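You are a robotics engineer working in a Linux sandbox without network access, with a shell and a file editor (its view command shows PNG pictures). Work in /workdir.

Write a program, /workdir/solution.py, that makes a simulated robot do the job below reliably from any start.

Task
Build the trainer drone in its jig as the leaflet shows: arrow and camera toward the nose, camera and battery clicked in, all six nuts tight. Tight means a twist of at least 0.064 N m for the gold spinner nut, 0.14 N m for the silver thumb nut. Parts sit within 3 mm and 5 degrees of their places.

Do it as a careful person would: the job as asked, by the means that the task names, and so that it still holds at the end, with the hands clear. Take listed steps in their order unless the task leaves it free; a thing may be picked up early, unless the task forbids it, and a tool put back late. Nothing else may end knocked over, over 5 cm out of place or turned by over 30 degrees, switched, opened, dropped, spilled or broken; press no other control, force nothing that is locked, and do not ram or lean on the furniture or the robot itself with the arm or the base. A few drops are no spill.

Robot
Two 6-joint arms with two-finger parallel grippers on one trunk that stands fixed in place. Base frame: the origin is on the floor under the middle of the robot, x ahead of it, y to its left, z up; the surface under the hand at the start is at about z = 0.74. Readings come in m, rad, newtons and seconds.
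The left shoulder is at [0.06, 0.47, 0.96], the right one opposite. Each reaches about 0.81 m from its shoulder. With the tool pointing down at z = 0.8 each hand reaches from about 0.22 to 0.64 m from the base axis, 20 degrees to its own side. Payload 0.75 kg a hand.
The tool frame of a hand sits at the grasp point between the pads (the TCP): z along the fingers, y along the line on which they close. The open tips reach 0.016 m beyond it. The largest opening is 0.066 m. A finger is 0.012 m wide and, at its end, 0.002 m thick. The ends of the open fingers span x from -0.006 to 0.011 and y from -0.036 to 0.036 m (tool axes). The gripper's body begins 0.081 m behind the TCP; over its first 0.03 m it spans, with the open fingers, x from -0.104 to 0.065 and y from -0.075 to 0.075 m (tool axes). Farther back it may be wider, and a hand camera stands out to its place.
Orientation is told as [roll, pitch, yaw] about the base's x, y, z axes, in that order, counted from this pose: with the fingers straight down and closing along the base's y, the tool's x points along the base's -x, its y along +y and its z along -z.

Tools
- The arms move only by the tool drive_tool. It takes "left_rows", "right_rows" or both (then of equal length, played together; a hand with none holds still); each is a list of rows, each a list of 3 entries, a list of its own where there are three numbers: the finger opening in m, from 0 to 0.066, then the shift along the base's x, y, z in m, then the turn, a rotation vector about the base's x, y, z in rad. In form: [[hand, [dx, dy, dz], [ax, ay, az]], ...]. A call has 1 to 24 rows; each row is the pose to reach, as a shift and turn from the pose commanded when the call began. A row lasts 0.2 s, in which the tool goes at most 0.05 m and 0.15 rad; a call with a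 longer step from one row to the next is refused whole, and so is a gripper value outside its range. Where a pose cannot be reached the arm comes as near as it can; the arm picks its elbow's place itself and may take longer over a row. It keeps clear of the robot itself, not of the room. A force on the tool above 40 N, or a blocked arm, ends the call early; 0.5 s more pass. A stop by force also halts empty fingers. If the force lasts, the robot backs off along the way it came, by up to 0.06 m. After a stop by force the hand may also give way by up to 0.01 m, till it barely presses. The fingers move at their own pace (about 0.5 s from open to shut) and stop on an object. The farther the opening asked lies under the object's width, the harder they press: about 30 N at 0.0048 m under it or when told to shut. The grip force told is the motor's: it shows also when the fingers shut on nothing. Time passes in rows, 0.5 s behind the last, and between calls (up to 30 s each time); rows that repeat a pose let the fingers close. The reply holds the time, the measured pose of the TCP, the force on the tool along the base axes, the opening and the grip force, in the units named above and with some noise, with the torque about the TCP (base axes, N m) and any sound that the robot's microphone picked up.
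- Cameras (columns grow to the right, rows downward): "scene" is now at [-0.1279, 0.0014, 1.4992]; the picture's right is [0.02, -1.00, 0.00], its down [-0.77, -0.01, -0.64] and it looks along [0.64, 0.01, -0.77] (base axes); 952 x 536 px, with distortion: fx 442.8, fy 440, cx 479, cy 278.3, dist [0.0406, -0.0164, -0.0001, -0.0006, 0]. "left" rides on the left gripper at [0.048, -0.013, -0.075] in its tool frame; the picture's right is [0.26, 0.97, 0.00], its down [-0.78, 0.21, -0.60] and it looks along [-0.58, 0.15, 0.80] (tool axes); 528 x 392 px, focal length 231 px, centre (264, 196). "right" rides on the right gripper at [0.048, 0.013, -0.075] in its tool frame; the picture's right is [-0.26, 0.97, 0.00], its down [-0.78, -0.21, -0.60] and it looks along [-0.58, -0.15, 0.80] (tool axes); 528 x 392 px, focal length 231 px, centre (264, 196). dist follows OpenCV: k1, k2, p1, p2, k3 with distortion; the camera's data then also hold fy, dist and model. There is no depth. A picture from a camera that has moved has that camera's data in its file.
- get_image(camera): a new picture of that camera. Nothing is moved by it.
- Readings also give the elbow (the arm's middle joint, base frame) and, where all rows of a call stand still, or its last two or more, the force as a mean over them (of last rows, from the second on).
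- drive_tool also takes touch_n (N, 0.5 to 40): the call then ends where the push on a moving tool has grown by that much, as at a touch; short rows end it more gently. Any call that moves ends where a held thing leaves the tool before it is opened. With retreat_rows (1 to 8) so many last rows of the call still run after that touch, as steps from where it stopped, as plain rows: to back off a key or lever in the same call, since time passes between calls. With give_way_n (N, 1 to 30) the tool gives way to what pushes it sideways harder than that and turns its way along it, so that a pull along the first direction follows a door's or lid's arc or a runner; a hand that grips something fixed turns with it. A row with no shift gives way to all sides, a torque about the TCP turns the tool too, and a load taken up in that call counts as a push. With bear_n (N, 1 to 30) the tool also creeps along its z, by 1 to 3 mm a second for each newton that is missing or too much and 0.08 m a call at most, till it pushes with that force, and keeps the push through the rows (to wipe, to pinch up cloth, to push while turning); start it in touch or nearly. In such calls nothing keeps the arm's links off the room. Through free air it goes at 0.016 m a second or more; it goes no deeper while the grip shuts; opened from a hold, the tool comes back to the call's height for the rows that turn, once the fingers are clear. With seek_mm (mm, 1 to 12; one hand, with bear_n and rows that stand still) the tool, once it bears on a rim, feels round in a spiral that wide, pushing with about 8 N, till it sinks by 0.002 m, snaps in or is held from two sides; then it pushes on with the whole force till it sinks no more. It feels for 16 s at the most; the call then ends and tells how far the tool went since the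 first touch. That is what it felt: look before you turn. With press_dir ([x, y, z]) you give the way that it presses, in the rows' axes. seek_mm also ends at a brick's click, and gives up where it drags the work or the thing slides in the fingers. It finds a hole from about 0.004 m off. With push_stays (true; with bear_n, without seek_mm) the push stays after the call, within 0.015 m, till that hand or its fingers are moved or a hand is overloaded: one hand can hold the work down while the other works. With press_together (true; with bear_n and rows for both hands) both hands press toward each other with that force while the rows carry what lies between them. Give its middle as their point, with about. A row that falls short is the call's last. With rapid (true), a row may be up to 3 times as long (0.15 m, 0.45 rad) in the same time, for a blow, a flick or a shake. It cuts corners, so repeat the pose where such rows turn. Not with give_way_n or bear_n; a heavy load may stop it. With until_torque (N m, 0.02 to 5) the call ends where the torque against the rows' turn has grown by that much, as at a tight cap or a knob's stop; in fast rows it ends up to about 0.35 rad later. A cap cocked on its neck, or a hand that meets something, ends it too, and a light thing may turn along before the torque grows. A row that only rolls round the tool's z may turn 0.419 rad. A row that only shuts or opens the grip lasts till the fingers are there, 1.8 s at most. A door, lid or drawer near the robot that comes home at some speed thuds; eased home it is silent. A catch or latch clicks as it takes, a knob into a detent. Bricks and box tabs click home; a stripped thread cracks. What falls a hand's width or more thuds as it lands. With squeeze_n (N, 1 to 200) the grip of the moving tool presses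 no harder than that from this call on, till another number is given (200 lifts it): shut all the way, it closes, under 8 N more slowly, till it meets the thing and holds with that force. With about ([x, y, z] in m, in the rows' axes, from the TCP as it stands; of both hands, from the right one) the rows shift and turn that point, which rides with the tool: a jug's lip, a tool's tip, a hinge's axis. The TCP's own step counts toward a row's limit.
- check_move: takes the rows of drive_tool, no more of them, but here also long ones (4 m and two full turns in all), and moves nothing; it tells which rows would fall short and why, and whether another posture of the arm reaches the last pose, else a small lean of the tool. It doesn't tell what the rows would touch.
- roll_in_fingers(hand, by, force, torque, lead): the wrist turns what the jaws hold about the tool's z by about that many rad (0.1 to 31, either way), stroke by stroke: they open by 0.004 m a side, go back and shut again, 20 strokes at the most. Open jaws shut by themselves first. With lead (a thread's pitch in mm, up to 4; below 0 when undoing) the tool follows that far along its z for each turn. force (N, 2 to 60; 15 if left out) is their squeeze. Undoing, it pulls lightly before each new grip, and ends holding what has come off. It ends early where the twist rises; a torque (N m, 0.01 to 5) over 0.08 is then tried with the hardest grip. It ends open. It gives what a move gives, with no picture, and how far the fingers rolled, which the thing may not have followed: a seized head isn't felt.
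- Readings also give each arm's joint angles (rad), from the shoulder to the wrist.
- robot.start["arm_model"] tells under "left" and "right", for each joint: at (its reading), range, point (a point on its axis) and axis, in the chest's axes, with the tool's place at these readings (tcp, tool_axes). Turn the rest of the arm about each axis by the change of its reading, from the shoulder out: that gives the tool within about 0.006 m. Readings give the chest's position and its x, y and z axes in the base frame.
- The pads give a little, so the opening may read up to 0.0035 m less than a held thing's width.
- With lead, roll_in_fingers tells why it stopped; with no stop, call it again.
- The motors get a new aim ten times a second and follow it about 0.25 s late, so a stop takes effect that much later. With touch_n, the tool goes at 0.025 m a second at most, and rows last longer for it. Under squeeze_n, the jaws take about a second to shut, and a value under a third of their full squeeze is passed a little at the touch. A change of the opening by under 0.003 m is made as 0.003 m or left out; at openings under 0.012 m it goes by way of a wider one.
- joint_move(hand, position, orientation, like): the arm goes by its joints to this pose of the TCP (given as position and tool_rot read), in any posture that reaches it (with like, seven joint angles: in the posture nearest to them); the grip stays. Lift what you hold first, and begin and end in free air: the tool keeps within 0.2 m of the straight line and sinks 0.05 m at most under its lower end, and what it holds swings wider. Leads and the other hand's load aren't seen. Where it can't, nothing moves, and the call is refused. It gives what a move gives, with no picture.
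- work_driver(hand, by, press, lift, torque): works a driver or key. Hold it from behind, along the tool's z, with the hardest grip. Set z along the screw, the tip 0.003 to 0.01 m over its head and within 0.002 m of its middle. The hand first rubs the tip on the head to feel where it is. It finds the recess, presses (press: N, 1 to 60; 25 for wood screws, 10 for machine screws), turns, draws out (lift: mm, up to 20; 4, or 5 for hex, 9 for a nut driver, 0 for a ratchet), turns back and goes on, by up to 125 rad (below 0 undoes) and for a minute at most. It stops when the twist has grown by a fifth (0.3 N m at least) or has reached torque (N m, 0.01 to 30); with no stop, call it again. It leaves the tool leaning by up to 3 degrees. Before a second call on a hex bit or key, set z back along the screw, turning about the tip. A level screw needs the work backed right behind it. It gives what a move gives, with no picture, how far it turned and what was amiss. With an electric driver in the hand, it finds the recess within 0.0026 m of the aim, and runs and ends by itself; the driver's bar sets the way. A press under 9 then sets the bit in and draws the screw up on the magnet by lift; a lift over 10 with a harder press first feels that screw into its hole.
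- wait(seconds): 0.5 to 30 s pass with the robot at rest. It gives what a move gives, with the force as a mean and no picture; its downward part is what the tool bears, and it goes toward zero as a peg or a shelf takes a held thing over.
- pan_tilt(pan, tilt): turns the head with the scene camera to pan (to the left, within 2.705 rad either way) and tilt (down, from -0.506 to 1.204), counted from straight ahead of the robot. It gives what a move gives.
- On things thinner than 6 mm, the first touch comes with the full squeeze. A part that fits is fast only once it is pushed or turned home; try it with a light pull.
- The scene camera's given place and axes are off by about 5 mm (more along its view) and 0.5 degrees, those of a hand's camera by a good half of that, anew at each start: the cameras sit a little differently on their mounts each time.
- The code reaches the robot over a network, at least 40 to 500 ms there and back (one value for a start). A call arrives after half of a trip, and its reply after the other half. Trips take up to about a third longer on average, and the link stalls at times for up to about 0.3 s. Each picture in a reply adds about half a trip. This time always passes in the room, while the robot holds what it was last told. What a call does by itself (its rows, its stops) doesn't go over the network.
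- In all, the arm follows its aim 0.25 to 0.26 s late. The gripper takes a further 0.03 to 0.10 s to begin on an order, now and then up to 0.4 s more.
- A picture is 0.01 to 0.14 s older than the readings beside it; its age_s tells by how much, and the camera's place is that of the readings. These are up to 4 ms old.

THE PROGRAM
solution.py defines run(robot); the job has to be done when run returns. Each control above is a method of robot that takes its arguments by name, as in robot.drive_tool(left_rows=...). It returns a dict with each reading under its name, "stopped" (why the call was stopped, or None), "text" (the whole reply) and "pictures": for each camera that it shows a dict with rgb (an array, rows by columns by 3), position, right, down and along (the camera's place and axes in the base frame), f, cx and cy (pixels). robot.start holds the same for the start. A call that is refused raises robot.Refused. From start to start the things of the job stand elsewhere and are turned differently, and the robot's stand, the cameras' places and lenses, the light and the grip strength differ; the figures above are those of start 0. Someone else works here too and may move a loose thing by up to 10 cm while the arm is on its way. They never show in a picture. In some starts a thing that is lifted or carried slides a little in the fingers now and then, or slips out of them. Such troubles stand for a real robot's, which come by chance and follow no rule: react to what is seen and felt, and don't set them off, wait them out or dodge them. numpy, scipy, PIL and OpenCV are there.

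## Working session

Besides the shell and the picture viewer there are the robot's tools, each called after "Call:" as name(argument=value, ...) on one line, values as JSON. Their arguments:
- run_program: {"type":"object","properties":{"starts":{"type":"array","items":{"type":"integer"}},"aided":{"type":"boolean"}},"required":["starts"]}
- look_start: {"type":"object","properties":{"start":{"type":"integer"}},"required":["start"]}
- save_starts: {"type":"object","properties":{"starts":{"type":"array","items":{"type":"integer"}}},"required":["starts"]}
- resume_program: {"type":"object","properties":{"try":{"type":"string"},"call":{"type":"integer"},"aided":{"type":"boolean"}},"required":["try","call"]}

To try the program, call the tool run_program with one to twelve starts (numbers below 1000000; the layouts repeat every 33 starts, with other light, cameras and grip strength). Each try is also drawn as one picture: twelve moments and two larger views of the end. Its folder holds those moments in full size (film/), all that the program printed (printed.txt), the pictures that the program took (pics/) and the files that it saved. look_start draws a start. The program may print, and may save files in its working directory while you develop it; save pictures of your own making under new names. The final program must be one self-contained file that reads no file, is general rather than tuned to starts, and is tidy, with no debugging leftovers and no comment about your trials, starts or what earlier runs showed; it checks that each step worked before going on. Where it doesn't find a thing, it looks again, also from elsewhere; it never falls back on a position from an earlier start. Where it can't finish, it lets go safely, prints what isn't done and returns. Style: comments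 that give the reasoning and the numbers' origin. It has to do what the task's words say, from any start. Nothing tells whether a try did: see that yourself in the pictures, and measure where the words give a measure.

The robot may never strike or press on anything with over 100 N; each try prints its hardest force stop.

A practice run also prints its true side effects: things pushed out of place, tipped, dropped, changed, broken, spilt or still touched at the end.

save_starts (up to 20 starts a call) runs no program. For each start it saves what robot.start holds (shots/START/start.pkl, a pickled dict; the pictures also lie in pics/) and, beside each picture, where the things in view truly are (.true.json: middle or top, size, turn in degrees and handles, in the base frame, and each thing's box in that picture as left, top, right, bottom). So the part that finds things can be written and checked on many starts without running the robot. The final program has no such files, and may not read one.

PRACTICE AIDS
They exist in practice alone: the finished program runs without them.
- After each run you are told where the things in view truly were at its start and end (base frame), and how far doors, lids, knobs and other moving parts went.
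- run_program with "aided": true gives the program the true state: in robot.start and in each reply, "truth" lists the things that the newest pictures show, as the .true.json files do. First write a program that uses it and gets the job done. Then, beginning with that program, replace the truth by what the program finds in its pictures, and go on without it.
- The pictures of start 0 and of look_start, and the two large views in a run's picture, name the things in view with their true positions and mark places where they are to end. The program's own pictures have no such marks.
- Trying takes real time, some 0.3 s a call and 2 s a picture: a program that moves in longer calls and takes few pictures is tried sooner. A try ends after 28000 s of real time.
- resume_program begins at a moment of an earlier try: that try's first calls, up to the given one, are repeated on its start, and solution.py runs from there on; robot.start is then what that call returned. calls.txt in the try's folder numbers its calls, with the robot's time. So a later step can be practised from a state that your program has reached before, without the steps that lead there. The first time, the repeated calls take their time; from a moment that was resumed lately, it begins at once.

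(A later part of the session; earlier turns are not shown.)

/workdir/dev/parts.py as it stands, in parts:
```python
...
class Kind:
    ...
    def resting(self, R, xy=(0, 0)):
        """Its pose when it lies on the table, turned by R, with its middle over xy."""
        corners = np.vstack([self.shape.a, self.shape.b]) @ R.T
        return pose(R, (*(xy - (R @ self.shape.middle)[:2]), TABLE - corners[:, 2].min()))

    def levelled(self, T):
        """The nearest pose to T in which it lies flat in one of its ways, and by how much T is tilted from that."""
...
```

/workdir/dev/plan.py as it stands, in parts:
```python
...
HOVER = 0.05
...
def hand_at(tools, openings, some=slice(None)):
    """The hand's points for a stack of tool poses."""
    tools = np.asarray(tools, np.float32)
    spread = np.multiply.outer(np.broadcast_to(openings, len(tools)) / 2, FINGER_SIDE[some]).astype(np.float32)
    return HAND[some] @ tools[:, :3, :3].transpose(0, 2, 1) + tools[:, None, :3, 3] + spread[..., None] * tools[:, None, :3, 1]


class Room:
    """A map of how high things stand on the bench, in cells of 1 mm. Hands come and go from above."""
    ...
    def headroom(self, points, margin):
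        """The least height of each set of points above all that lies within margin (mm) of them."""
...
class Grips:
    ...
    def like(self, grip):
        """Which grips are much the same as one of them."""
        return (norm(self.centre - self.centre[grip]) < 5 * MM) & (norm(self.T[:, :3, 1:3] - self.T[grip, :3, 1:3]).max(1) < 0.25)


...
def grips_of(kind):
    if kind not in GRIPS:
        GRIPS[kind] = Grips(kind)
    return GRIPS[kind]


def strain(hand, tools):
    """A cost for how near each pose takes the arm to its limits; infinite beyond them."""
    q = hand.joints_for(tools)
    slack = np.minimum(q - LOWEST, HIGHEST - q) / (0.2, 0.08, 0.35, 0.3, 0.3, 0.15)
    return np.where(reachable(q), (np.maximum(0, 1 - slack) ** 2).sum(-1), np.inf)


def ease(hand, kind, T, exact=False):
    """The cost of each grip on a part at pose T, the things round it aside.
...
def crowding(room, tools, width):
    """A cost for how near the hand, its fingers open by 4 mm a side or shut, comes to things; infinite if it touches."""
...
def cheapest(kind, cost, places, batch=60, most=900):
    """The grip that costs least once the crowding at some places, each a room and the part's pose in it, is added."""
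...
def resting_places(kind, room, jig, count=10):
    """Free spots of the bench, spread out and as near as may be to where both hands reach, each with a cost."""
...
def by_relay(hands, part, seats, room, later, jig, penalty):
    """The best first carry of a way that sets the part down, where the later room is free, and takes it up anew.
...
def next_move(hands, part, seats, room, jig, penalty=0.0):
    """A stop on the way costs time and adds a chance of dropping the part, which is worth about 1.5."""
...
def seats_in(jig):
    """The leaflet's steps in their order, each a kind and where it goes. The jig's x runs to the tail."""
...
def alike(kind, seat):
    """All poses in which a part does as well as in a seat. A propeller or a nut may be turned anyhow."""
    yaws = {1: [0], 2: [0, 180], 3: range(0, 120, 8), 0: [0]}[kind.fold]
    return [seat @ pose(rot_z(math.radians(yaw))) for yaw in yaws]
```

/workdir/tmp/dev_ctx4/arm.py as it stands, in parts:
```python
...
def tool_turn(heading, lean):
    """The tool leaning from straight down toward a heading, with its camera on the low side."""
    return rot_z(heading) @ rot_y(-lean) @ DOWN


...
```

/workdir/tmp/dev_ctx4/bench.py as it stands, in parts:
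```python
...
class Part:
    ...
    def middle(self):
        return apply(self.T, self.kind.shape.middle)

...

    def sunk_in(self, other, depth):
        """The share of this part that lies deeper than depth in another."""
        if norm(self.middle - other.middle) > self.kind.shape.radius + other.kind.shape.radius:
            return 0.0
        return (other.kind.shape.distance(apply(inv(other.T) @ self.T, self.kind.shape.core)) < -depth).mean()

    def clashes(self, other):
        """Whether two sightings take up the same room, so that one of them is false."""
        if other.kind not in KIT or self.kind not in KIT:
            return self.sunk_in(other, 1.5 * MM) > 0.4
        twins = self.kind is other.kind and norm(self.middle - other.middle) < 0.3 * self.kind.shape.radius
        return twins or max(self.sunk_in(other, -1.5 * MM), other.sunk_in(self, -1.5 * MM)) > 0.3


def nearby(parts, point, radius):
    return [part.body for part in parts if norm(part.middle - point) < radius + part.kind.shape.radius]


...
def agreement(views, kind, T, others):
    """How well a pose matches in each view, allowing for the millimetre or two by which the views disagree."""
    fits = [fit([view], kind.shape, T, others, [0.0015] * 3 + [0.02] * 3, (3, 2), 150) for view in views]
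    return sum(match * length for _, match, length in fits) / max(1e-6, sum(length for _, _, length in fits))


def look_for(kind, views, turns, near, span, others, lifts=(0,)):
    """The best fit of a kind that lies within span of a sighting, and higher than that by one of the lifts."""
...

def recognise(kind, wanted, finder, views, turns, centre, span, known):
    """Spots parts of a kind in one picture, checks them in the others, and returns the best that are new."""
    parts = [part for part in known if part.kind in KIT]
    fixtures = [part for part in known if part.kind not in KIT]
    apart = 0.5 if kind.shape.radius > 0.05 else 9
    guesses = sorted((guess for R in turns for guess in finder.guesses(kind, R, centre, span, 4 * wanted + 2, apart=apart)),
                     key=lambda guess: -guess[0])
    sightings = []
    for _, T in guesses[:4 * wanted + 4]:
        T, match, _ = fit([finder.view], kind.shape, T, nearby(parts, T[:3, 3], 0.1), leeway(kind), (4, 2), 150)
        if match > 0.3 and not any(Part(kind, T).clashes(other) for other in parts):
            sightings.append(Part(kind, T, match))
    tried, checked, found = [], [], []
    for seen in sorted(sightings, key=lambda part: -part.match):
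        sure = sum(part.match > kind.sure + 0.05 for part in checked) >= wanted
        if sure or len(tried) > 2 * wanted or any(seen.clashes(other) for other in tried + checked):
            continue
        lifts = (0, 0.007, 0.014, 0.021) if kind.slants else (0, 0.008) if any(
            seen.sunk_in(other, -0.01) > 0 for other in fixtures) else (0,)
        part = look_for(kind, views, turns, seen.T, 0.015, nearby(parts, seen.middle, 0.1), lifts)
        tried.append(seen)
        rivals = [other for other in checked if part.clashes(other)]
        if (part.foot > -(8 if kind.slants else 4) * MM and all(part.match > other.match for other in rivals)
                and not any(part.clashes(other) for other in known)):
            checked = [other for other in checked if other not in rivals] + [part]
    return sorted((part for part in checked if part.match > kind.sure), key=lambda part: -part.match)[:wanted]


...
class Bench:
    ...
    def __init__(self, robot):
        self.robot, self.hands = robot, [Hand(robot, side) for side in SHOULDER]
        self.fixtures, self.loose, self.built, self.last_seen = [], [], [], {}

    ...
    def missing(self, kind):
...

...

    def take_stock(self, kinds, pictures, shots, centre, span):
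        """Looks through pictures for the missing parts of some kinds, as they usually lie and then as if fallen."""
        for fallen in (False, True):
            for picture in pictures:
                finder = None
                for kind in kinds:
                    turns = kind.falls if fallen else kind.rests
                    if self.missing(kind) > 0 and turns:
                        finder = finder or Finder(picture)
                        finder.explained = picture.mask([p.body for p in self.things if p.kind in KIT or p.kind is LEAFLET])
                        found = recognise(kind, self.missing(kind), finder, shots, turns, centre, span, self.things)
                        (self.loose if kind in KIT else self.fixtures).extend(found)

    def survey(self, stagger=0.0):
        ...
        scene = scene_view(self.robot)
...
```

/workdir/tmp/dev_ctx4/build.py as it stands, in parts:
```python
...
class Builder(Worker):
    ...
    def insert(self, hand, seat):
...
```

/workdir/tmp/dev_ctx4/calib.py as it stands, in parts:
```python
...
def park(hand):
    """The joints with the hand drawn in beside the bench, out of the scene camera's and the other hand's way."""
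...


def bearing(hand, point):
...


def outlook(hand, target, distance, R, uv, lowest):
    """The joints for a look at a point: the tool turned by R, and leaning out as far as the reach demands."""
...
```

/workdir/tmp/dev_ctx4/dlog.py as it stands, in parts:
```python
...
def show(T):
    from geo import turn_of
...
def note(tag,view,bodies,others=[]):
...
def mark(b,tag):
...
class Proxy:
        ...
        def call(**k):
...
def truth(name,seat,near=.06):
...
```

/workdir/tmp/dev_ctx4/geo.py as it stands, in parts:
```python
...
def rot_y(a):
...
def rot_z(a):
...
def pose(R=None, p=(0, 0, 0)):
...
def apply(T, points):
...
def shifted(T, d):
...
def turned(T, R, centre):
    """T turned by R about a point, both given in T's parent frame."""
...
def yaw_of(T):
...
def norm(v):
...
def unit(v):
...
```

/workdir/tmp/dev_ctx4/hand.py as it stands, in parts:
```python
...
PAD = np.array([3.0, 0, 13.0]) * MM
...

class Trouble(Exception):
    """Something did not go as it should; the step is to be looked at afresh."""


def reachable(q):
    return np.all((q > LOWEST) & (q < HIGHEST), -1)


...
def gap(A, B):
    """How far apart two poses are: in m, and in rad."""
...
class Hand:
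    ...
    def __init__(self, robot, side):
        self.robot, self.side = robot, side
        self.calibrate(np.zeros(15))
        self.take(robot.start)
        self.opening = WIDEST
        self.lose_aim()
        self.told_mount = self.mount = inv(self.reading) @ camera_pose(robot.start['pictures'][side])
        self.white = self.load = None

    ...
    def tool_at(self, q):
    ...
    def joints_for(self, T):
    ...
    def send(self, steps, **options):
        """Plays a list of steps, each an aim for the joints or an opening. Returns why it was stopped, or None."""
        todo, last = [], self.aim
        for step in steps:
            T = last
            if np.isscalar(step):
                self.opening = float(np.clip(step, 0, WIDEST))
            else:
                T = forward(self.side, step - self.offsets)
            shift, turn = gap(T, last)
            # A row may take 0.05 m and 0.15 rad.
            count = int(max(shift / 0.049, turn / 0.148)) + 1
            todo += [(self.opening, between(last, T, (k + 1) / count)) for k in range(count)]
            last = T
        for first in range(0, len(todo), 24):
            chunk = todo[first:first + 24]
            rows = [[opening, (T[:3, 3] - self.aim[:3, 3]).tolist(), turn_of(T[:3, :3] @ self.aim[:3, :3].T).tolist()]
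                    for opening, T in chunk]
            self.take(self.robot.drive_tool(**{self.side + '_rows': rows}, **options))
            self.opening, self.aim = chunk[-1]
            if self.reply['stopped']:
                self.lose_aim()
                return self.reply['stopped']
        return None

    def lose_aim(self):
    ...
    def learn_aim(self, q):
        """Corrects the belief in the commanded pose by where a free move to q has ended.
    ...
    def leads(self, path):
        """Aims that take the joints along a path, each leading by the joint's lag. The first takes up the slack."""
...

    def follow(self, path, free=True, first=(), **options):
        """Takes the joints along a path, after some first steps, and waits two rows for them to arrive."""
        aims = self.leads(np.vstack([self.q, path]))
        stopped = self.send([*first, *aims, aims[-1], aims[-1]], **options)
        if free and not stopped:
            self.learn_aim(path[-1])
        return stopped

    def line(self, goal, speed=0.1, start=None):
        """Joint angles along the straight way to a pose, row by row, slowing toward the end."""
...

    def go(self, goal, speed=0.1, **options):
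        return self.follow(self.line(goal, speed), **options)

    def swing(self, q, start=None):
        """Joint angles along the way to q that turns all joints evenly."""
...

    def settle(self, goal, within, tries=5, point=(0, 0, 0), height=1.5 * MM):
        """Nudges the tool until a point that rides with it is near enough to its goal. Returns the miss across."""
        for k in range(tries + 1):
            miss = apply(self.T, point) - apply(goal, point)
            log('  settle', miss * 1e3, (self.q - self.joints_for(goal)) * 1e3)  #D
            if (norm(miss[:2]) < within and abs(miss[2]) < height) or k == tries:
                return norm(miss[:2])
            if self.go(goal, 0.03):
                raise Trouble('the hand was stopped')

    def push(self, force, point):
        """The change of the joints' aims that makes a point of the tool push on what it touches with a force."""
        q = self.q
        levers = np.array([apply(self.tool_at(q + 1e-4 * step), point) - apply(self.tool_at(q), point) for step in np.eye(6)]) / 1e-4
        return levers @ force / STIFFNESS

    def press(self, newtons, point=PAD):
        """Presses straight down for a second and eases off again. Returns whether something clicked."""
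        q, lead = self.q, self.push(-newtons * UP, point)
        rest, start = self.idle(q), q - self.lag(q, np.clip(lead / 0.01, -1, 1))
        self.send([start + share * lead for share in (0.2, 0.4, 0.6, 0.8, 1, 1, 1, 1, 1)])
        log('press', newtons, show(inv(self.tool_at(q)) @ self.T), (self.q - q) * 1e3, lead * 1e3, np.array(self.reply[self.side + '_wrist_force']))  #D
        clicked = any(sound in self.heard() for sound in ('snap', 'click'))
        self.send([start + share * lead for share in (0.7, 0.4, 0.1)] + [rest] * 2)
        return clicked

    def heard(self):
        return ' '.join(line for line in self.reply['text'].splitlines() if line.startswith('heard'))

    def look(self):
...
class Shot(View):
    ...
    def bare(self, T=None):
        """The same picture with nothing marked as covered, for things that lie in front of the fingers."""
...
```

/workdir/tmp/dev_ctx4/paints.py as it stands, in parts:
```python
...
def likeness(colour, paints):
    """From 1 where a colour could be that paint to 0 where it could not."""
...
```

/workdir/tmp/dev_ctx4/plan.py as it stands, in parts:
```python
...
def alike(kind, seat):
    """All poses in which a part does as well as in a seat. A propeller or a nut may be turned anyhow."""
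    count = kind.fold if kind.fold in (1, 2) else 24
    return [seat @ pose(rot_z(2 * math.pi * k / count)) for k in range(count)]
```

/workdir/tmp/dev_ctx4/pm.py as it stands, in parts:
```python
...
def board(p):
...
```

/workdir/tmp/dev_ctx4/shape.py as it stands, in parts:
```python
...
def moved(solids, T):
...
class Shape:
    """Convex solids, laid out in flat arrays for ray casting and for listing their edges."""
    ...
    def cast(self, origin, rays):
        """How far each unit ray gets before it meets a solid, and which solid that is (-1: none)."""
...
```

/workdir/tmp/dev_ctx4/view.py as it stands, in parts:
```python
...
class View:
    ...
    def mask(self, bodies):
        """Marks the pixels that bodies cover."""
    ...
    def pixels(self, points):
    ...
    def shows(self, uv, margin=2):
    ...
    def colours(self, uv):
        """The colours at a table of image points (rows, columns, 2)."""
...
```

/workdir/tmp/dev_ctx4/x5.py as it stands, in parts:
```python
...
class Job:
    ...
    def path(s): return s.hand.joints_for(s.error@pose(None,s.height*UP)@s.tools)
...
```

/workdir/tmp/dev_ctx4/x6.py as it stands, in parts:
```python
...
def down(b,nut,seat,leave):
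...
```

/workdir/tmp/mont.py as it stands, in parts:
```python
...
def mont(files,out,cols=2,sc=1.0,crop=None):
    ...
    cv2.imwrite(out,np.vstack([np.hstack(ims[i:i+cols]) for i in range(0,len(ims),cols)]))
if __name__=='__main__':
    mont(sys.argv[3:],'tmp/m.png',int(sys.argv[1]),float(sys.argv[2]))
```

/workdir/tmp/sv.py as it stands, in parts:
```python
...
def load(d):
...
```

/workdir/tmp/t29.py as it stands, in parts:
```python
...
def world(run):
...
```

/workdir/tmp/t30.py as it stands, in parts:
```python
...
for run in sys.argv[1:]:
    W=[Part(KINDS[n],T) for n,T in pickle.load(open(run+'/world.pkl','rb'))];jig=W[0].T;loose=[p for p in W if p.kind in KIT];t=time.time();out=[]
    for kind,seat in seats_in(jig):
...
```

```bash
cd /workdir; python - <<'E'
def sub(f,a,b,n=1):
    s=open(f).read();assert s.count(a)>=1,(f,a);open(f,'w').write(s.replace(a,b,n))
sub('dev/plan.py','''    yaws = {1: [0], 2: [0, 180], 3: range(0, 120, 8), 0: [0]}[kind.fold]
    return [seat @ pose(rot_z(math.radians(yaw))) for yaw in yaws]''','''    count = kind.fold if kind.fold in (1, 2) else 24
    return [seat @ pose(rot_z(2 * math.pi * k / count)) for k in range(count)]''')
E
(python tmp/t30.py runs/009_start1 runs/010_start[0234] > tmp/o1.txt 2>&1 &) ; python tmp/t30.py runs/010_start[5678] > tmp/o2.txt 2>&1; sleep 25; cat tmp/o1.txt tmp/o2.txt | sed 's/spinn://g; s/blue ://g; s/white://g'
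```

```text
1975 [1279, 1168, 768, 162, 162, 294, 704, 704, 1368, 360, 636, 1272] 11.759299993515015
runs/009_start1 [0.454 0.107] 16 botto0 grey 1 grey 0 red m0 red m0 clamp0 camer:l12.1(-1 0)l12.1(-6 -6)l12.1(-6 -6)l12.1(-6 -6)LOOP autop:FAIL batte1 thumb0 thumb0 batte1 l1.5(-19 -20) l1.3(-24 -24) l2.3(-21 -20) l1.3(-21 -20) FAIL r2.5(44 -48) FAIL l2.1(-16 -16)r1.9(36 -54) [('l', 128), ('l', 128), ('l', 96), ('l', 128), ('l', 128), ('l', 128)]
runs/010_start0 [ 0.502 -0.049] 10 botto0 grey :r3.2(34 36) grey 0 red m0 red m0 clamp0 camer1 autop0 batte0 thumb0 thumb0 batte0 FAIL l1.5(-20 -20)r0.8(-20 -20) l1.3(-19 -20) l1.9(-41 -40) l2.0(-6 -6)l1.9(36 -54) l2.0(-6 -6)r1.9(36 -54) l2.6(30 -60) l1.9(42 -48) [('r', 128), ('l', 88), ('r', 128), ('l', 128), ('r', 128), ('r', 112)]
runs/010_start2 [ 0.505 -0.097] 11 botto0 grey 1 grey 0 red m0 red m0 clamp0 camer1 autop1 batte0 thumb0 thumb0 batte0 l3.3(-40 -40) l1.7(-20 -20)r0.8(-20 -20) l1.7(-16 -16) l1.5(-20 -20)r0.8(-20 -20) FAIL r2.0(-6 -6)r1.9(36 -54) l1.9(36 -54) l2.5(36 -54) [('r', 128), ('l', 48), ('r', 128), ('r', 128), ('r', 128), ('r', 128)]
runs/010_start3 [0.509 0.009] 13 botto0 grey 1 grey 0 red m0 red m0 clamp0 camer:r12.3(-18 -18)l12.0(-6 -6)l1.8(-36 54)l0.2(-12 -12) autop0 batte1 thumb0 thumb:FAIL batte0 l1.5(-31 -28) l1.8(12 -20)r1.0(-32 -32) l1.5(-19 -20) l1.5(-29 -28) FAIL l2.1(-6 -6)r2.0(30 -60) l1.9(42 -48) l2.1(33 -60) [('r', 128), ('r', 96), ('l', 128), ('l', 104), ('l', 88), ('l', 128)]
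runs/010_start4 [ 0.506 -0.049] 13 botto0 grey 1 grey 0 red m0 red m0 clamp0 camer:l12.9(-13 -12)l2.4(-30 60)l0.7(-36 -36) autop1 batte0 thumb0 thumb0 batte0 l3.1(-18 -28) l1.6(-19 -20)r0.9(-24 -24) l1.3(-20 -20) l1.9(-40 -40) l2.1(-6 -6)l1.9(36 -54) l2.0(-6 -6)r1.9(36 -54) l2.1(-16 -16)l1.9(42 -48) l1.9(48 -42) [('l', 128), ('r', 128), ('l', 80), ('r', 124), ('r', 104), ('r', 128)]
1975 [1279, 1168, 768, 162, 162, 294, 704, 704, 1368, 360, 636, 1272] 11.543167352676392
runs/010_start5 [0.457 0.   ] 15 botto0 grey 1 grey 0 red m0 red m0 clamp0 camer:l11.8(2 0)l11.8(-12 -12)l1.9(-36 54)l0.1(-12 -12) autop0 batte0 thumb:FAIL thumb0 batte0 l1.3(-21 -20) l0.9(-13 -20)r0.8(-20 -20) l1.9(18 20) l1.5(-20 -20) l2.1(6 6)l1.9(36 -54) l4.3(23 23)r3.4(42 -48) l1.9(42 -48) l2.6(-42 48) [('r', 128), ('l', 128), ('l', 128), ('r', 128), ('l', 128), ('r', 112)]
runs/010_start6 [ 0.555 -0.004] 10 botto1 grey 1 grey 0 red m0 red m0 clamp0 camer1 autop1 batte1 thumb0 thumb0 batte0 l2.9(-36 -36) l1.5(-21 -20)r1.3(-36 -36) l1.3(-21 -20) l2.0(-37 -36) l2.3(-19 -19)l1.9(36 -54) FAIL l1.9(42 -48) l2.0(-6 -6)r1.9(42 -48) [('r', 128), ('l', 128), ('l', 72), ('r', 80), ('r', 120), ('r', 56)]
runs/010_start7 [ 0.503 -0.148] 14 botto0 grey 0 grey 0 red m0 red m0 clamp0 camer:r12.7(25 24)r12.1(-6 -6)r12.1(-6 -6)r12.1(-6 -6)LOOP autop:FAIL batte0 thumb0 thumb0 batte0 l2.2(-28 -28)r1.0(-32 -32) r2.5(-45 -44) l1.4(-22 -24) l1.7(-20 -20)r1.0(-16 -16) FAIL l2.0(-6 -6)r1.9(42 -48) l2.0(-6 -6)r1.9(42 -48) r2.1(36 -54) [('r', 80), ('r', 128), ('r', 128), ('r', 128), ('r', 128), ('r', 128)]
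runs/010_start8 [0.515 0.004] 8 botto1 grey 1 grey 0 red m0 red m0 clamp0 camer1 autop:FAIL batte0 thumb0 thumb0 batte0 l1.5(-26 -28) l1.9(-16 -16)r1.0(-32 -32) l1.3(-19 -20) l2.5(-28 -28) l1.2(-31 -36) FAIL l1.9(36 -54) l2.7(-36 54) [('r', 128), ('l', 128), ('r', 96), ('l', 104), ('l', 80), ('l', 128)]
```

```bash
cd /workdir; cat > tmp/map.py <<'E'
import sys;sys.path.insert(0,'dev');sys.path.insert(0,'tmp')
from plan import *
import pickle
from mont import mont
KINDS={k.name:k for k in list(KIT)+[JIG,RACK,PEG_BOARD,LEAFLET]}
def draw(W,label='',sc=1.0):
    im=np.full((int(620*sc),int(1300*sc),3),200,np.uint8);px=lambda P:np.rint(np.c_[.65-P[:,1],.83-P[:,0]]*1000*sc).astype(np.int32)
    S=[(apply(p.T,np.vstack(s[:2])),s[2]) for p in W for s in p.kind.shape.solids]
    for P,paint in sorted(S,key=lambda s:s[0][:,2].max()):
        cv2.fillConvexPoly(im,cv2.convexHull(px(P)),tuple(float(min(255,c*170)) for c in PAINTS[paint,2::-1]))
    for k,T in seats_in(W[0].T)[12:16]: cv2.circle(im,tuple(map(int,px(T[None,:3,3])[0])),int(64*sc),(0,0,0),1)
    cv2.putText(im,label,(5,15),0,.5,(0,0,255),1);return im
if __name__=='__main__':
    mont([draw([Part(KINDS[n],T) for n,T in pickle.load(open(r+'/world.pkl','rb'))],r,.55) for r in sys.argv[1:]],'tmp/m.png',3)
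E
python tmp/map.py runs/009_start1 runs/010_start[02-8]
```

```text
(no output)
```

View /workdir/tmp/m.png

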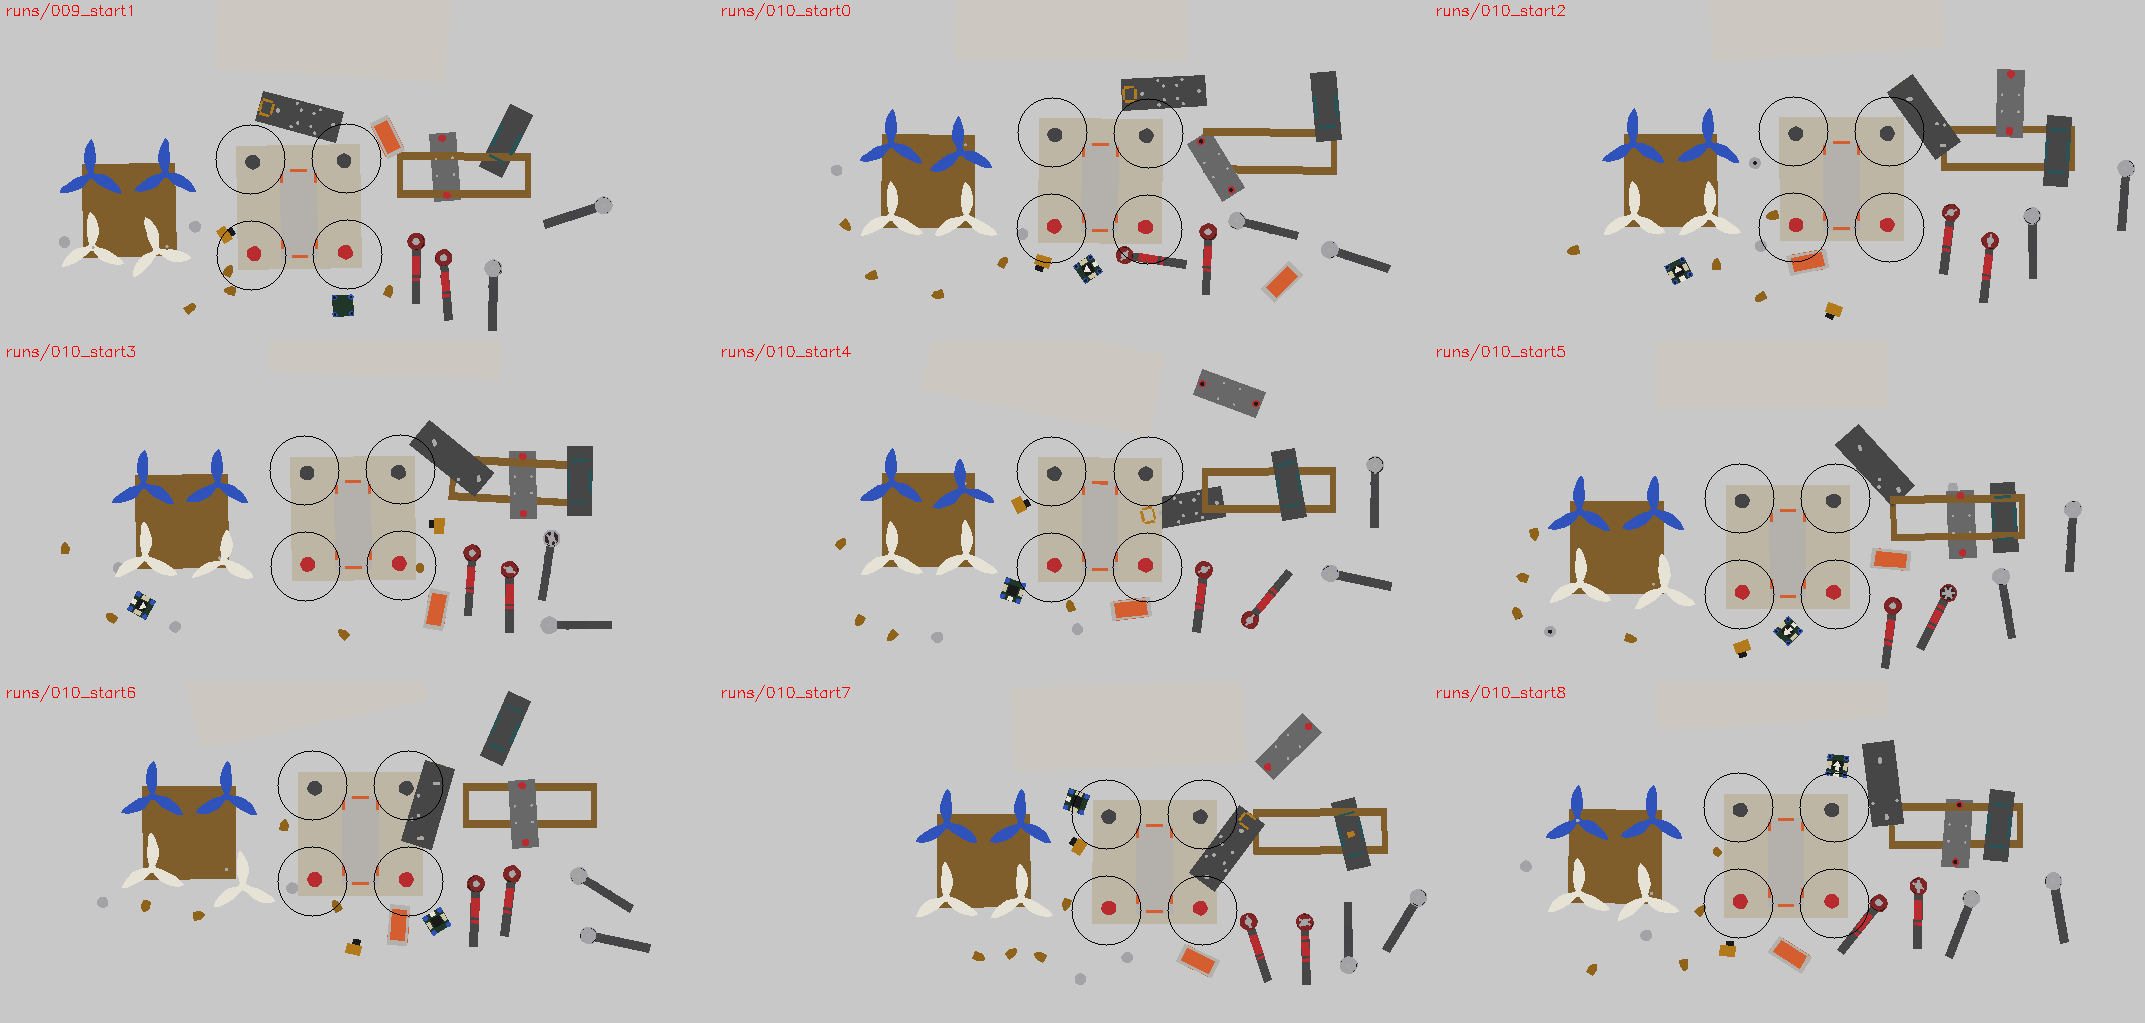

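```bash
cd /workdir; python - <<'E'
def sub(f,a,b,n=1):
    s=open(f).read();assert s.count(a)>=1,(f,a);open(f,'w').write(s.replace(a,b,n))
f='dev/hand.py'
sub(f,'''class Trouble(Exception):
    """Something did not go as it should; the step is to be looked at afresh."""
''','''class Trouble(Exception):
    """Something did not go as it should; the step is to be looked at afresh."""


class Stopped(Trouble):
    """The robot ended a move early: by force, by torque, or because the load left the fingers."""
''')
sub(f,'''        """Plays a list of steps, each an aim for the joints or an opening. Returns why it was stopped, or None."""''','''        """Plays a list of steps, each an aim for the joints or an opening."""''')
sub(f,'''                return self.reply['stopped']
        return None
''','''                raise Stopped(f'the {self.side} hand was stopped: {self.reply["stopped"]}')
''')
sub(f,'''        stopped = self.send([*first, *aims, aims[-1], aims[-1]], **options)
        if free and not stopped:
            self.learn_aim(path[-1])
        return stopped
''','''        self.send([*aims, aims[-1], aims[-1]])
        if free:
            self.learn_aim(path[-1])
''')
sub(f,'''    def follow(self, path, free=True, first=(), **options):
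        """Takes the joints along a path, after some first steps, and waits two rows for them to arrive."""''','''    def follow(self, path, free=True):
        """Takes the joints along a path and waits two rows for them to arrive. free: it is to end touching nothing."""''')
sub(f,'''    def go(self, goal, speed=0.1, **options):
        return self.follow(self.line(goal, speed), **options)
''','''    def go(self, goal, speed=0.1, free=True):
        self.follow(self.line(goal, speed), free)
''')
s=open(f).read();i=s.index('    def settle');j=s.index('    def push')
s=s[:i]+'''    def settle(self, goal):
        """Nudges the pads, twice at the most, to within a millimetre of a goal. Returns how far off they still are."""
        for _ in range(2):
            miss = apply(self.T, PAD) - apply(goal, PAD)
            log('  settle', miss * 1e3)  #D
            if max(norm(miss[:2]), abs(miss[2])) < MM:
                break
            self.go(goal, 0.03)
        return norm(apply(self.T, PAD) - apply(goal, PAD))

'''+s[j:]
open(f,'w').write(s)
sub(f,'''        self.send([start + share * lead for share in (0.2, 0.4, 0.6, 0.8, 1, 1, 1, 1, 1)])
''','''        try:
            self.send([start + share * lead for share in (0.2, 0.4, 0.6, 0.8, 1, 1, 1, 1, 1)])
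        except Stopped:
            if self.heard('snap', 'click'):
                return True
            raise
''')
sub(f,"clicked = any(sound in self.heard() for sound in ('snap', 'click'))","clicked = self.heard('snap', 'click')")
sub(f,'''    def heard(self):
        return ' '.join(line for line in self.reply['text'].splitlines() if line.startswith('heard'))
''','''    def heard(self, *sounds):
        return any(sound in line for line in self.reply['text'].splitlines() if line.startswith('heard') for sound in sounds)

    def grips(self, width):
        """Whether the shut fingers have a thing of about that width between them. The pads give by up to 3.5 mm."""
        return min(width - 3.7 * MM, 0.7 * width) < self.width < width + 6 * MM
''')
f='dev/bench.py'
sub(f,'def recognise(kind, wanted, finder, views, turns, centre, span, known):\n    """Spots parts of a kind in one picture, checks them in the others, and returns the best that are new."""','def recognise(kind, wanted, finder, views, turns, centre, span, known, aloft):\n    """Spots parts of a kind in one picture, checks them in the others, and returns the best that are new.\n\n    aloft: they may have fallen onto the drone.\n    """')
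sub(f,'''        lifts = (0, 0.007, 0.014, 0.021) if kind.slants else (0, 0.008) if any(
            seen.sunk_in(other, -0.01) > 0 for other in fixtures) else (0,)
''','''        beside = any(seen.sunk_in(other, -0.01) > 0 for other in fixtures)
        lifts = np.arange(0, 0.07 if aloft else 0.025 if kind.slants else 0.01 if beside else MM, 0.0075)
''')
sub(f,'def take_stock(self, kinds, pictures, shots, centre, span):','def take_stock(self, kinds, pictures, shots, centre, span, aloft=False):')
sub(f,'centre, span, self.things)','centre, span, self.things, aloft)')
sub(f,'''    def sunk_in(self, other, depth):''','''    def painted(self, views):
        """How well the colours seen all over it suit its paints, each paint counting alike."""
        scores = []
        for view in views:
            uv = view.pixels(apply(self.T, self.kind.shape.core))
            grid = np.stack(np.meshgrid(*(np.linspace(a, b, 50) for a, b in zip(uv.min(0), uv.max(0)))), -1)
            paints = view.cast([self.body], grid.reshape(-1, 2))[3]
            suit, shown = likeness(view.colours(grid).reshape(-1, 3), paints), view.shows(grid).ravel()
            scores += [suit[shown & (paints == paint)].mean() for paint in set(paints[shown]) - {UNKNOWN}]
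        return np.mean(scores or [0])

    def sunk_in(self, other, depth):''')
sub(f,"self.fixtures, self.loose, self.built, self.last_seen = [], [], [], {}","self.fixtures, self.loose, self.built, self.last_seen, self.penalty = [], [], [], {}, {}")
E
cat > dev/work.py <<'E'
from plan import *
#--


def raised(hand, T, level):
    """The joints with the tool lifted to a level, and drawn in as far as the reach demands."""
    inward = unit((SHOULDER[hand.side] - T[:3, 3]) * (1, 1, 0))
    for pull in np.arange(0, 0.15, 0.01) if level > T[2, 3] else ():
        q = hand.joints_for(shifted(T, UP * (level - T[2, 3]) + pull * inward))
        if reachable(q):
            return q
    return hand.joints_for(T)


def clearance(hand, room, path):
    """How high the hand and its load pass over things along a path of joint angles."""
    tools = np.array([hand.tool_at(q) for q in path])
    points = hand_at(tools, max(hand.width, hand.opening))
    if hand.load:
        shape = hand.load.kind.shape
        load = apply(hand.load.T, np.vstack([shape.a, (shape.a + shape.b) / 2, shape.core]))
        points = np.hstack([points, load @ tools[:, :3, :3].transpose(0, 2, 1) + tools[:, None, :3, 3]])
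    return room.headroom(points, 10).min()


def route(hand, room, goal):
    """A way to a pose: straight up, across at the lowest level that clears all by 25 mm, and straight down."""
    start, best, path = hand.T, -np.inf, None
    for level in TABLE + np.arange(0.05, 0.34, 0.02):
        up, over = raised(hand, start, level), raised(hand, goal, level)
        across = hand.swing(over, up)
        free = clearance(hand, room, np.vstack([up, across]))
        if free > best:
            best, path = free, [hand.line(hand.tool_at(up), 0.15), across, hand.line(goal, 0.15, hand.tool_at(over))]
        if free > 0.025:
            break
    return np.vstack(path)


def arrow_way(board, shots):
    """The board's pose, turned so that its white arrow and sockets lie where the pictures show them."""
    ways = [Part(BOARD, board.T @ pose(rot_z(k * math.pi / 2))) for k in range(4)]
    log('   arrow', np.array([way.painted(shots) for way in ways]))  #D
    return max(ways, key=lambda way: way.painted(shots)).T


class Worker(Bench):
    """Carries parts about the bench."""

    def bodies(self, *but):
        return [(DISC, part.T) if part.kind in PROPS and part in self.built else part.body for part in self.things if part not in but]

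    def room(self, *but):
        return Room(self.bodies(*but))

    def around(self, part):
        return nearby([other for other in self.things if other is not part], part.middle, 0.08)

    def nearest(self, point):
        return min(self.hands, key=lambda hand: norm(point - SHOULDER[hand.side]))

    def lift(self, hand):
        """Goes straight up. In free air the hand also learns anew which pose it was last told."""
        hand.go(hand.tool_at(raised(hand, hand.T, hand.T[2, 3] + HOVER)), 0.06)

    def rest(self, hands):
        for hand in hands:
            if np.abs(hand.q - park(hand)).max() > 0.1:
                hand.follow(route(hand, self.room(), hand.tool_at(park(hand))))

    def travel(self, hand, goal):
        self.rest(other for other in self.hands if other is not hand)
        if hand.doubt > 3:
            self.lift(hand)
        hand.follow(route(hand, self.room(), goal))

    def overlook(self, hand, point, distance, headings=(0.5, -0.5)):
        """Pictures of a point from above, from its two sides."""
        room, shots, hand.opening = self.room(), [], WIDEST
        for heading in headings:
            for d in distance + np.arange(0, 0.16, 0.02):
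                q = outlook(hand, point, d, tool_turn(bearing(hand, point) + heading, 0), (264 + 150 * heading, 80), TABLE)
                if q is not None and clearance(hand, room, [q]) > 0.025:
                    self.travel(hand, hand.tool_at(q))
                    shots.append(hand.look())
                    break
        return shots

    def inspect(self, hand, part):
        """Measures a loose part closely."""
        kind, others = part.kind, self.around(part)
        shots = self.overlook(hand, part.middle, max(0.15, 2.5 * kind.shape.radius))
        seen = look_for(kind, shots, [part.T[:3, :3]] + kind.rests * (len(kind.rests) > 1), part.T, 0.01, others, (0, 0.004))
        level, tilt = kind.levelled(seen.T)
        log('inspect', kind.name, show(inv(part.T) @ seen.T), seen.match, 'foot', seen.foot * 1e3, 'tilt', math.degrees(tilt), 'at', seen.middle)  #D
        if tilt < 0.2 and shots:
            level = fit(shots, kind.shape, level, others, [0.003] * 3 + [0.002, 0.002, 0.05], (4, 3, 2))[0]
            flat = Part(kind, level, agreement(shots, kind, level, others))
            log('   flat', flat.match, 'foot', flat.foot * 1e3)  #D
            seen = flat if flat.match > seen.match - 0.03 else seen
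        for shot in shots: note('inspect ' + kind.name, shot, [seen.body], others)  #D
        if seen.match < kind.sure - 0.1 or any(seen.clashes(other) for other in self.built):
            self.lose(part)
        part.T, part.match = arrow_way(seen, shots) if kind is BOARD else seen.T, seen.match

    def lose(self, part):
        for parts in (self.loose, self.built):
            if part in parts:
                parts.remove(part)
        self.last_seen[part.kind] = part.middle
        raise Trouble(f'the {part.kind.name} is not where it should be')

    def search(self, kind):
        """Looks for a missing part round where it was last seen, and then all over the bench."""
        wanted = self.missing(kind)
        if kind in self.last_seen:
            point = self.last_seen.pop(kind) * (1, 1, 0) + TABLE * UP
            shots = self.overlook(self.nearest(point), point, 0.28, (0.6, 0, -0.6))
            for shot in shots: note('search ' + kind.name, shot, [], [])  #D
            for aloft in (False, True):
                if self.missing(kind) == wanted:
                    self.take_stock([kind], shots, shots, point[:2], 0.17, aloft)
        for stagger in (0.03, -0.03):
            if self.missing(kind) == wanted:
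                self.rest(self.hands)
                self.survey(stagger)
        log('search', kind.name, wanted, '->', self.missing(kind), [(p.middle.round(3), round(p.match, 2)) for p in self.loose if p.kind is kind])  #D
        if self.missing(kind) == wanted:
            raise Trouble(f'the {kind.name} is nowhere to be seen')

    def take(self, hand, part, grip):
        """Picks a part up, looking at it twice more on the way down."""
        kind, grips, others = part.kind, grips_of(part.kind), self.around(part)
        hold, width, first, shots = grips.T[grip], grips.width[grip], part.T, []

        def look():
            shots.append(hand.look())
            part.T, match, length = fit(shots, kind.shape, part.T, others, [1.5 * MM, 1.5 * MM, MM, 0.003, 0.003, 0.02], (4, 3, 2), prior=first)
            log('refit', show(inv(first) @ part.T), match, length, agreement(shots[-1:], kind, part.T, others), part.match)  #D
            note('refit ' + kind.name, shots[-1], [part.body], others)  #D
            if agreement(shots[-1:], kind, part.T, others) < 0.45 * part.match:
                raise Trouble(f'the {kind.name} has moved')

        # Should this try fail, the next one is to prefer another grip.
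        before = self.penalty.get(kind, 0.0)
        self.penalty[kind] = before + 0.4 * grips.like(grip)
        hand.opening = min(WIDEST, width + 0.03)
        self.travel(hand, shifted(part.T @ hold, HOVER * UP))
        look()
        room = self.room(part)
        # A finger on a propeller has to come down near the hub, where the blade is low, and is aimed before it touches.
        spares, above = ((0.006,), 6 * MM * UP) if kind in PROPS else ((0.018, 0.013, 0.008), 0)
        hand.opening = min(WIDEST, width + next((spare for spare in spares if room.headroom(
            hand_at([part.T @ hold], width + spare), 3)[0] > -0.5 * MM), spares[-1]))
        hand.go(shifted(part.T @ hold, above), 0.06, free=kind in PROPS)
        look()
        if hand.settle(shifted(part.T @ hold, above)) > 5 * MM:
            raise Trouble(f'the fingers do not get round the {kind.name}')
        if kind in PROPS:
            hand.go(part.T @ hold, 0.03, free=False)
        log('grasp miss', show(inv(part.T @ hold) @ hand.T))  #D
        hand.send([0.0] * 4, squeeze_n=200)
        log('closed', hand.width * 1e3, 'of', width * 1e3, show(inv(part.T @ hold) @ hand.T))  #D
        if not hand.grips(width):
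            raise Trouble(f'the fingers missed the {kind.name}')
        # The fingers draw the part to the middle between them.
        held = inv(hand.T) @ part.T
        held[1, 3] -= apply(held, grips.centre[grip])[1]
        self.loose.remove(part)
        hand.load, hand.expected, hand.held_width = Part(kind, held), held, hand.width
        hand.go(shifted(hand.T, HOVER * UP), 0.06, free=False)
        self.weigh_up(hand, hand.look())

    def weigh_up(self, hand, shot):
        """Measures how the load lies in the fingers. It turns most easily about the line on which they close."""
        load, view, fingers = hand.load, shot.bare(hand.mount), [(shot.fingers, np.eye(4))]
        if not hand.grips(hand.held_width):
            raise Trouble(f'the {load.kind.name} has slipped out')
        tight = np.array([0.7 * MM, 0.3 * MM, 0.7 * MM, 0.005, 0.008, 0.015])
        loose = np.array([2 * MM, 0.5 * MM, 2 * MM, 0.06, 0.08, 0.08])

        def best(starts, sd, reaches):
            return max((fit([view], load.kind.shape, T, fingers, sd, reaches, 200, pivot=apply(inv(T), PAD))[:2] for T in starts),
                       key=lambda found: found[1])

        def slid(angles, shifts=((0, 0, 0),)):
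            return [shifted(turned(hand.expected, rot_y(angle), PAD), np.array(shift) * MM) for angle in angles for shift in shifts]

        T, match = best([hand.expected], tight, (4, 3, 2))
        d = lambda T: show(pose(T[:3, :3] @ hand.expected[:3, :3].T, apply(T @ inv(hand.expected), PAD) - PAD))  #D
        log('in hand', d(T), match, hand.width * 1e3)  #D
        # Wider searches, each made only if the match has fallen far enough, and believed only if it gains enough.
        if load.kind in PROPS:
            searches = [(0.02, 0.0, [hand.expected @ pose(rot_z(yaw)) for yaw in np.arange(-0.4, 0.41, 0.1)], loose, (8, 5, 3, 2))]
        else:
            searches = [(0.02, 0.02, slid((-0.14, -0.08, -0.04, 0.04, 0.08, 0.14)), tight * (1, 1, 1, 2, 3, 2), (6, 3, 2))]
        searches.append((0.12, 0.07, slid(np.arange(-0.6, 0.61, 0.15), [(0, 0, 0), (0, 0, 5), (4, 0, 0), (-4, 0, 0)]), loose, (9, 5, 3, 2)))
        for fall, gain, starts, sd, reaches in searches:
            if match < load.match - fall:
                found, better = best(starts, sd, reaches)
                log('   slid', d(found), better)  #D
                if better > match + gain:
                    T, match, hand.expected = found, better, found
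        note('held ' + load.kind.name, view, [(load.kind.shape, T)], fingers)  #D
        load.T, load.match = T, match

    def easiest(self, hand, places):
        """Of some places for the load, each a pose and a cost, the one that suits the way in which it is held."""
        tools = np.array([T for T, _ in places]) @ inv(hand.load.T)
        above = tools + np.outer(np.r_[UP, 0], [0, 0, 0, 0.03])
        cost = np.maximum(strain(hand, tools), strain(hand, above)) + [cost for _, cost in places]
        k = np.argsort(cost)[:100]
        cost[k] += np.minimum(5, crowding(self.room(), tools[k], np.full(len(k), hand.width)))
        k = k[cost[k].argmin()]
        if not np.isfinite(cost[k]):
            raise Trouble(f'the {hand.load.kind.name} cannot be brought there as it is held')
        return places[k][0]

    def let_go(self, hand):
        hand.send([hand.width + 0.012] * 3)
        hand.load = None

    def set_down(self, hand, goal):
        """Lowers the load until the bench bears it, 3 mm past where it should touch."""
        load = hand.load
        self.travel(hand, shifted(goal, 0.025 * UP) @ inv(load.T))
        self.weigh_up(hand, hand.look())
        goal = self.easiest(hand, [(goal, 0)])
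        hand.go(shifted(goal, -0.003 * UP) @ inv(load.T), 0.04, free=False)
        log('set down', show(inv(goal) @ hand.T @ load.T))  #D
        self.let_go(hand)
        self.loose.append(Part(load.kind, goal))
        self.lift(hand)

    def put_aside(self, hand):
        """Sets the load down on a free spot: as it usually lies if the grip allows that, or else as it is held."""
        load, room = hand.load, self.room()
        places = resting_places(load.kind, room, self.jig)
        held = (hand.T @ load.T)[:3, :3]
        self.set_down(hand, self.easiest(hand, places + [
            (load.kind.resting(rot_z(yaw_of(T)) @ held, apply(T, load.kind.shape.middle)[:2]), 3 + cost) for T, cost in places]))

    def recover(self):
        """After a mishap: lifts the hands clear, sets down what they still hold, and notes where the rest was lost."""
        for hand in self.hands:
            if hand.load and not hand.grips(hand.held_width):
                self.last_seen[hand.load.kind], hand.load = apply(hand.T, PAD), None
            if not hand.load and hand.opening < hand.width + 0.004:
                self.let_go(hand)
            if clearance(hand, self.room(), [hand.q]) < 0.03 or hand.doubt > 3:
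                self.lift(hand)
            if hand.load:
                self.put_aside(hand)
E
cat > dev/fitter.py <<'E'
from work import *
#--


class Search:
    """Where a hole may yet be, given that the pictures place it to a millimetre and that it was not under past tries."""

    def __init__(self):
        steps = np.arange(-16, 17) * 0.25 * MM
        self.places = np.stack(np.meshgrid(steps, steps), -1)
        self.odds = (1 + (norm(self.places) / (1.5 * MM)) ** 2) ** -2.5

    def aim(self):
        # The hand lands within about 0.7 mm of its aim.
        return np.r_[self.places.reshape(-1, 2)[cv2.GaussianBlur(self.odds, (0, 0), 3).argmax()], 0]

    def rule_out(self, aim, end):
        """A blocked tip slides from about its aim to where it ends, and the hole was not on that way."""
        for place, share in ((aim, 0.55), ((aim + end) / 2, 0.45), (end, 0.55)):
            self.odds = self.odds * (1 - share * np.exp(-(norm(self.places - place[:2]) / MM) ** 4))


class Fitter(Worker):
    """Fits a part that is in the hand into the drone."""

    def host(self, kind, seat):
        if kind.host:
            return next(part for part in self.things if part.kind is kind.host)
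        return min((part for part in self.built if part.kind in ARMS), key=lambda part: norm(part.middle - seat[:3, 3]))

    def seat_on_host(self, kind, seat):
        """A seat of the leaflet, moved along with the part that locates it."""
        host = self.host(kind, seat)
        drawn = [T for other, place in seats_in(self.jig) if other is host.kind for T in alike(other, place)] or [self.jig]
        return host.T @ inv(min(drawn, key=lambda T: abs(T - host.T).sum())) @ seat

    def drone(self, but=None):
        return Shape([solid for part in self.fixtures[:1] + self.built if part is not but
                      for solid in moved(part.kind.shape.solids, inv(self.jig) @ part.T)])

    def locate(self, shot, host, site, error):
        """How the drone, and above all one part of it, appears shifted round a site from the hand's present posture."""
        T, match, length = fit([shot], self.drone(), error @ self.jig, [], [1.5 * MM, 1.5 * MM, MM] + [0.003] * 3, (5, 3, 2), 400,
                               prior=self.jig, pivot=apply(inv(self.jig), site))
        error = T @ inv(self.jig)
        others = [(part.kind.shape, error @ part.T) for part in self.fixtures[:1] + self.built if part is not host]
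        H, match2, length2 = fit([shot], host.kind.shape, error @ host.T, others, [0.4 * MM] * 2 + [0.1 * MM, 0.001, 0.001, 0.004], (2, 2))
        log('sight', show(pose(error[:3, :3], apply(error, site) - site)), match, length, 'host', show(inv(error @ host.T) @ H), match2, length2)  #D
        load = shot.hand.load  #D
        note('sight', shot, ([(load.kind.shape, shot.tool @ load.T)] if load else []) + [(host.kind.shape, H)], others + [(shot.fingers, shot.tool)])  #D
        return H @ inv(host.T)

    def sight(self, hand, host, error):
        """Looks at the load and at the part that takes it."""
        shot, load = hand.look(), hand.load
        self.weigh_up(hand, shot)
        if load.match < 0.3:
            raise Trouble(f'the {load.kind.name} has turned in the fingers')
        shot.covered = shot.covered | cv2.dilate(shot.mask([(load.kind.shape, shot.tool @ load.T)]), np.ones((5, 5), np.uint8))
        return self.locate(shot, host, apply(shot.tool @ load.T, load.kind.marks.mean(0)), error)

    def engage(self, hand, seat):
        """Pecks with the load until it goes onto its pins or between its walls. Returns the seat as the hand sees it.

        Each peck is aimed some 9 mm past the first touch, so that the soft arm presses with a few newtons if blocked.
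        """
        load, search, error = hand.load, Search(), np.eye(4)
        kind, host = load.kind, self.host(load.kind, seat)

        def tool(height, aside=0):
            return shifted(error @ seat, height * UP + aside) @ inv(load.T)

        def offset():
            return apply(hand.T @ load.T, kind.mates) - apply(error @ seat, kind.mates)

        self.travel(hand, tool(kind.entry + 0.015))
        error = self.sight(hand, host, error)
        self.easiest(hand, [(seat, 0)])
        hand.go(tool(kind.entry + 0.004), 0.05)
        error = self.sight(hand, host, error)
        for attempt in range(24):
            aside = search.aim()
            above, below = tool(kind.entry + 0.004, aside), tool(max(kind.entry - 0.009, -0.003), aside)
            hand.follow(np.vstack([hand.line(above, 0.04), hand.line(below, 0.03, above)]), free=False)
            log('peck', attempt, aside[:2] * 1e3, offset().ravel().round(4) * 1e3)  #D
            if offset()[:, 2].max() < kind.inside or attempt % 4 == 3:
                error = self.sight(hand, host, error)
                log('seen', offset().ravel().round(4) * 1e3)  #D
                if offset()[:, 2].max() < kind.inside:
                    return error @ seat
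            search.rule_out(aside, offset().mean(0))
        raise Trouble(f'the {kind.name} does not go in')

    def insert(self, hand, seat):
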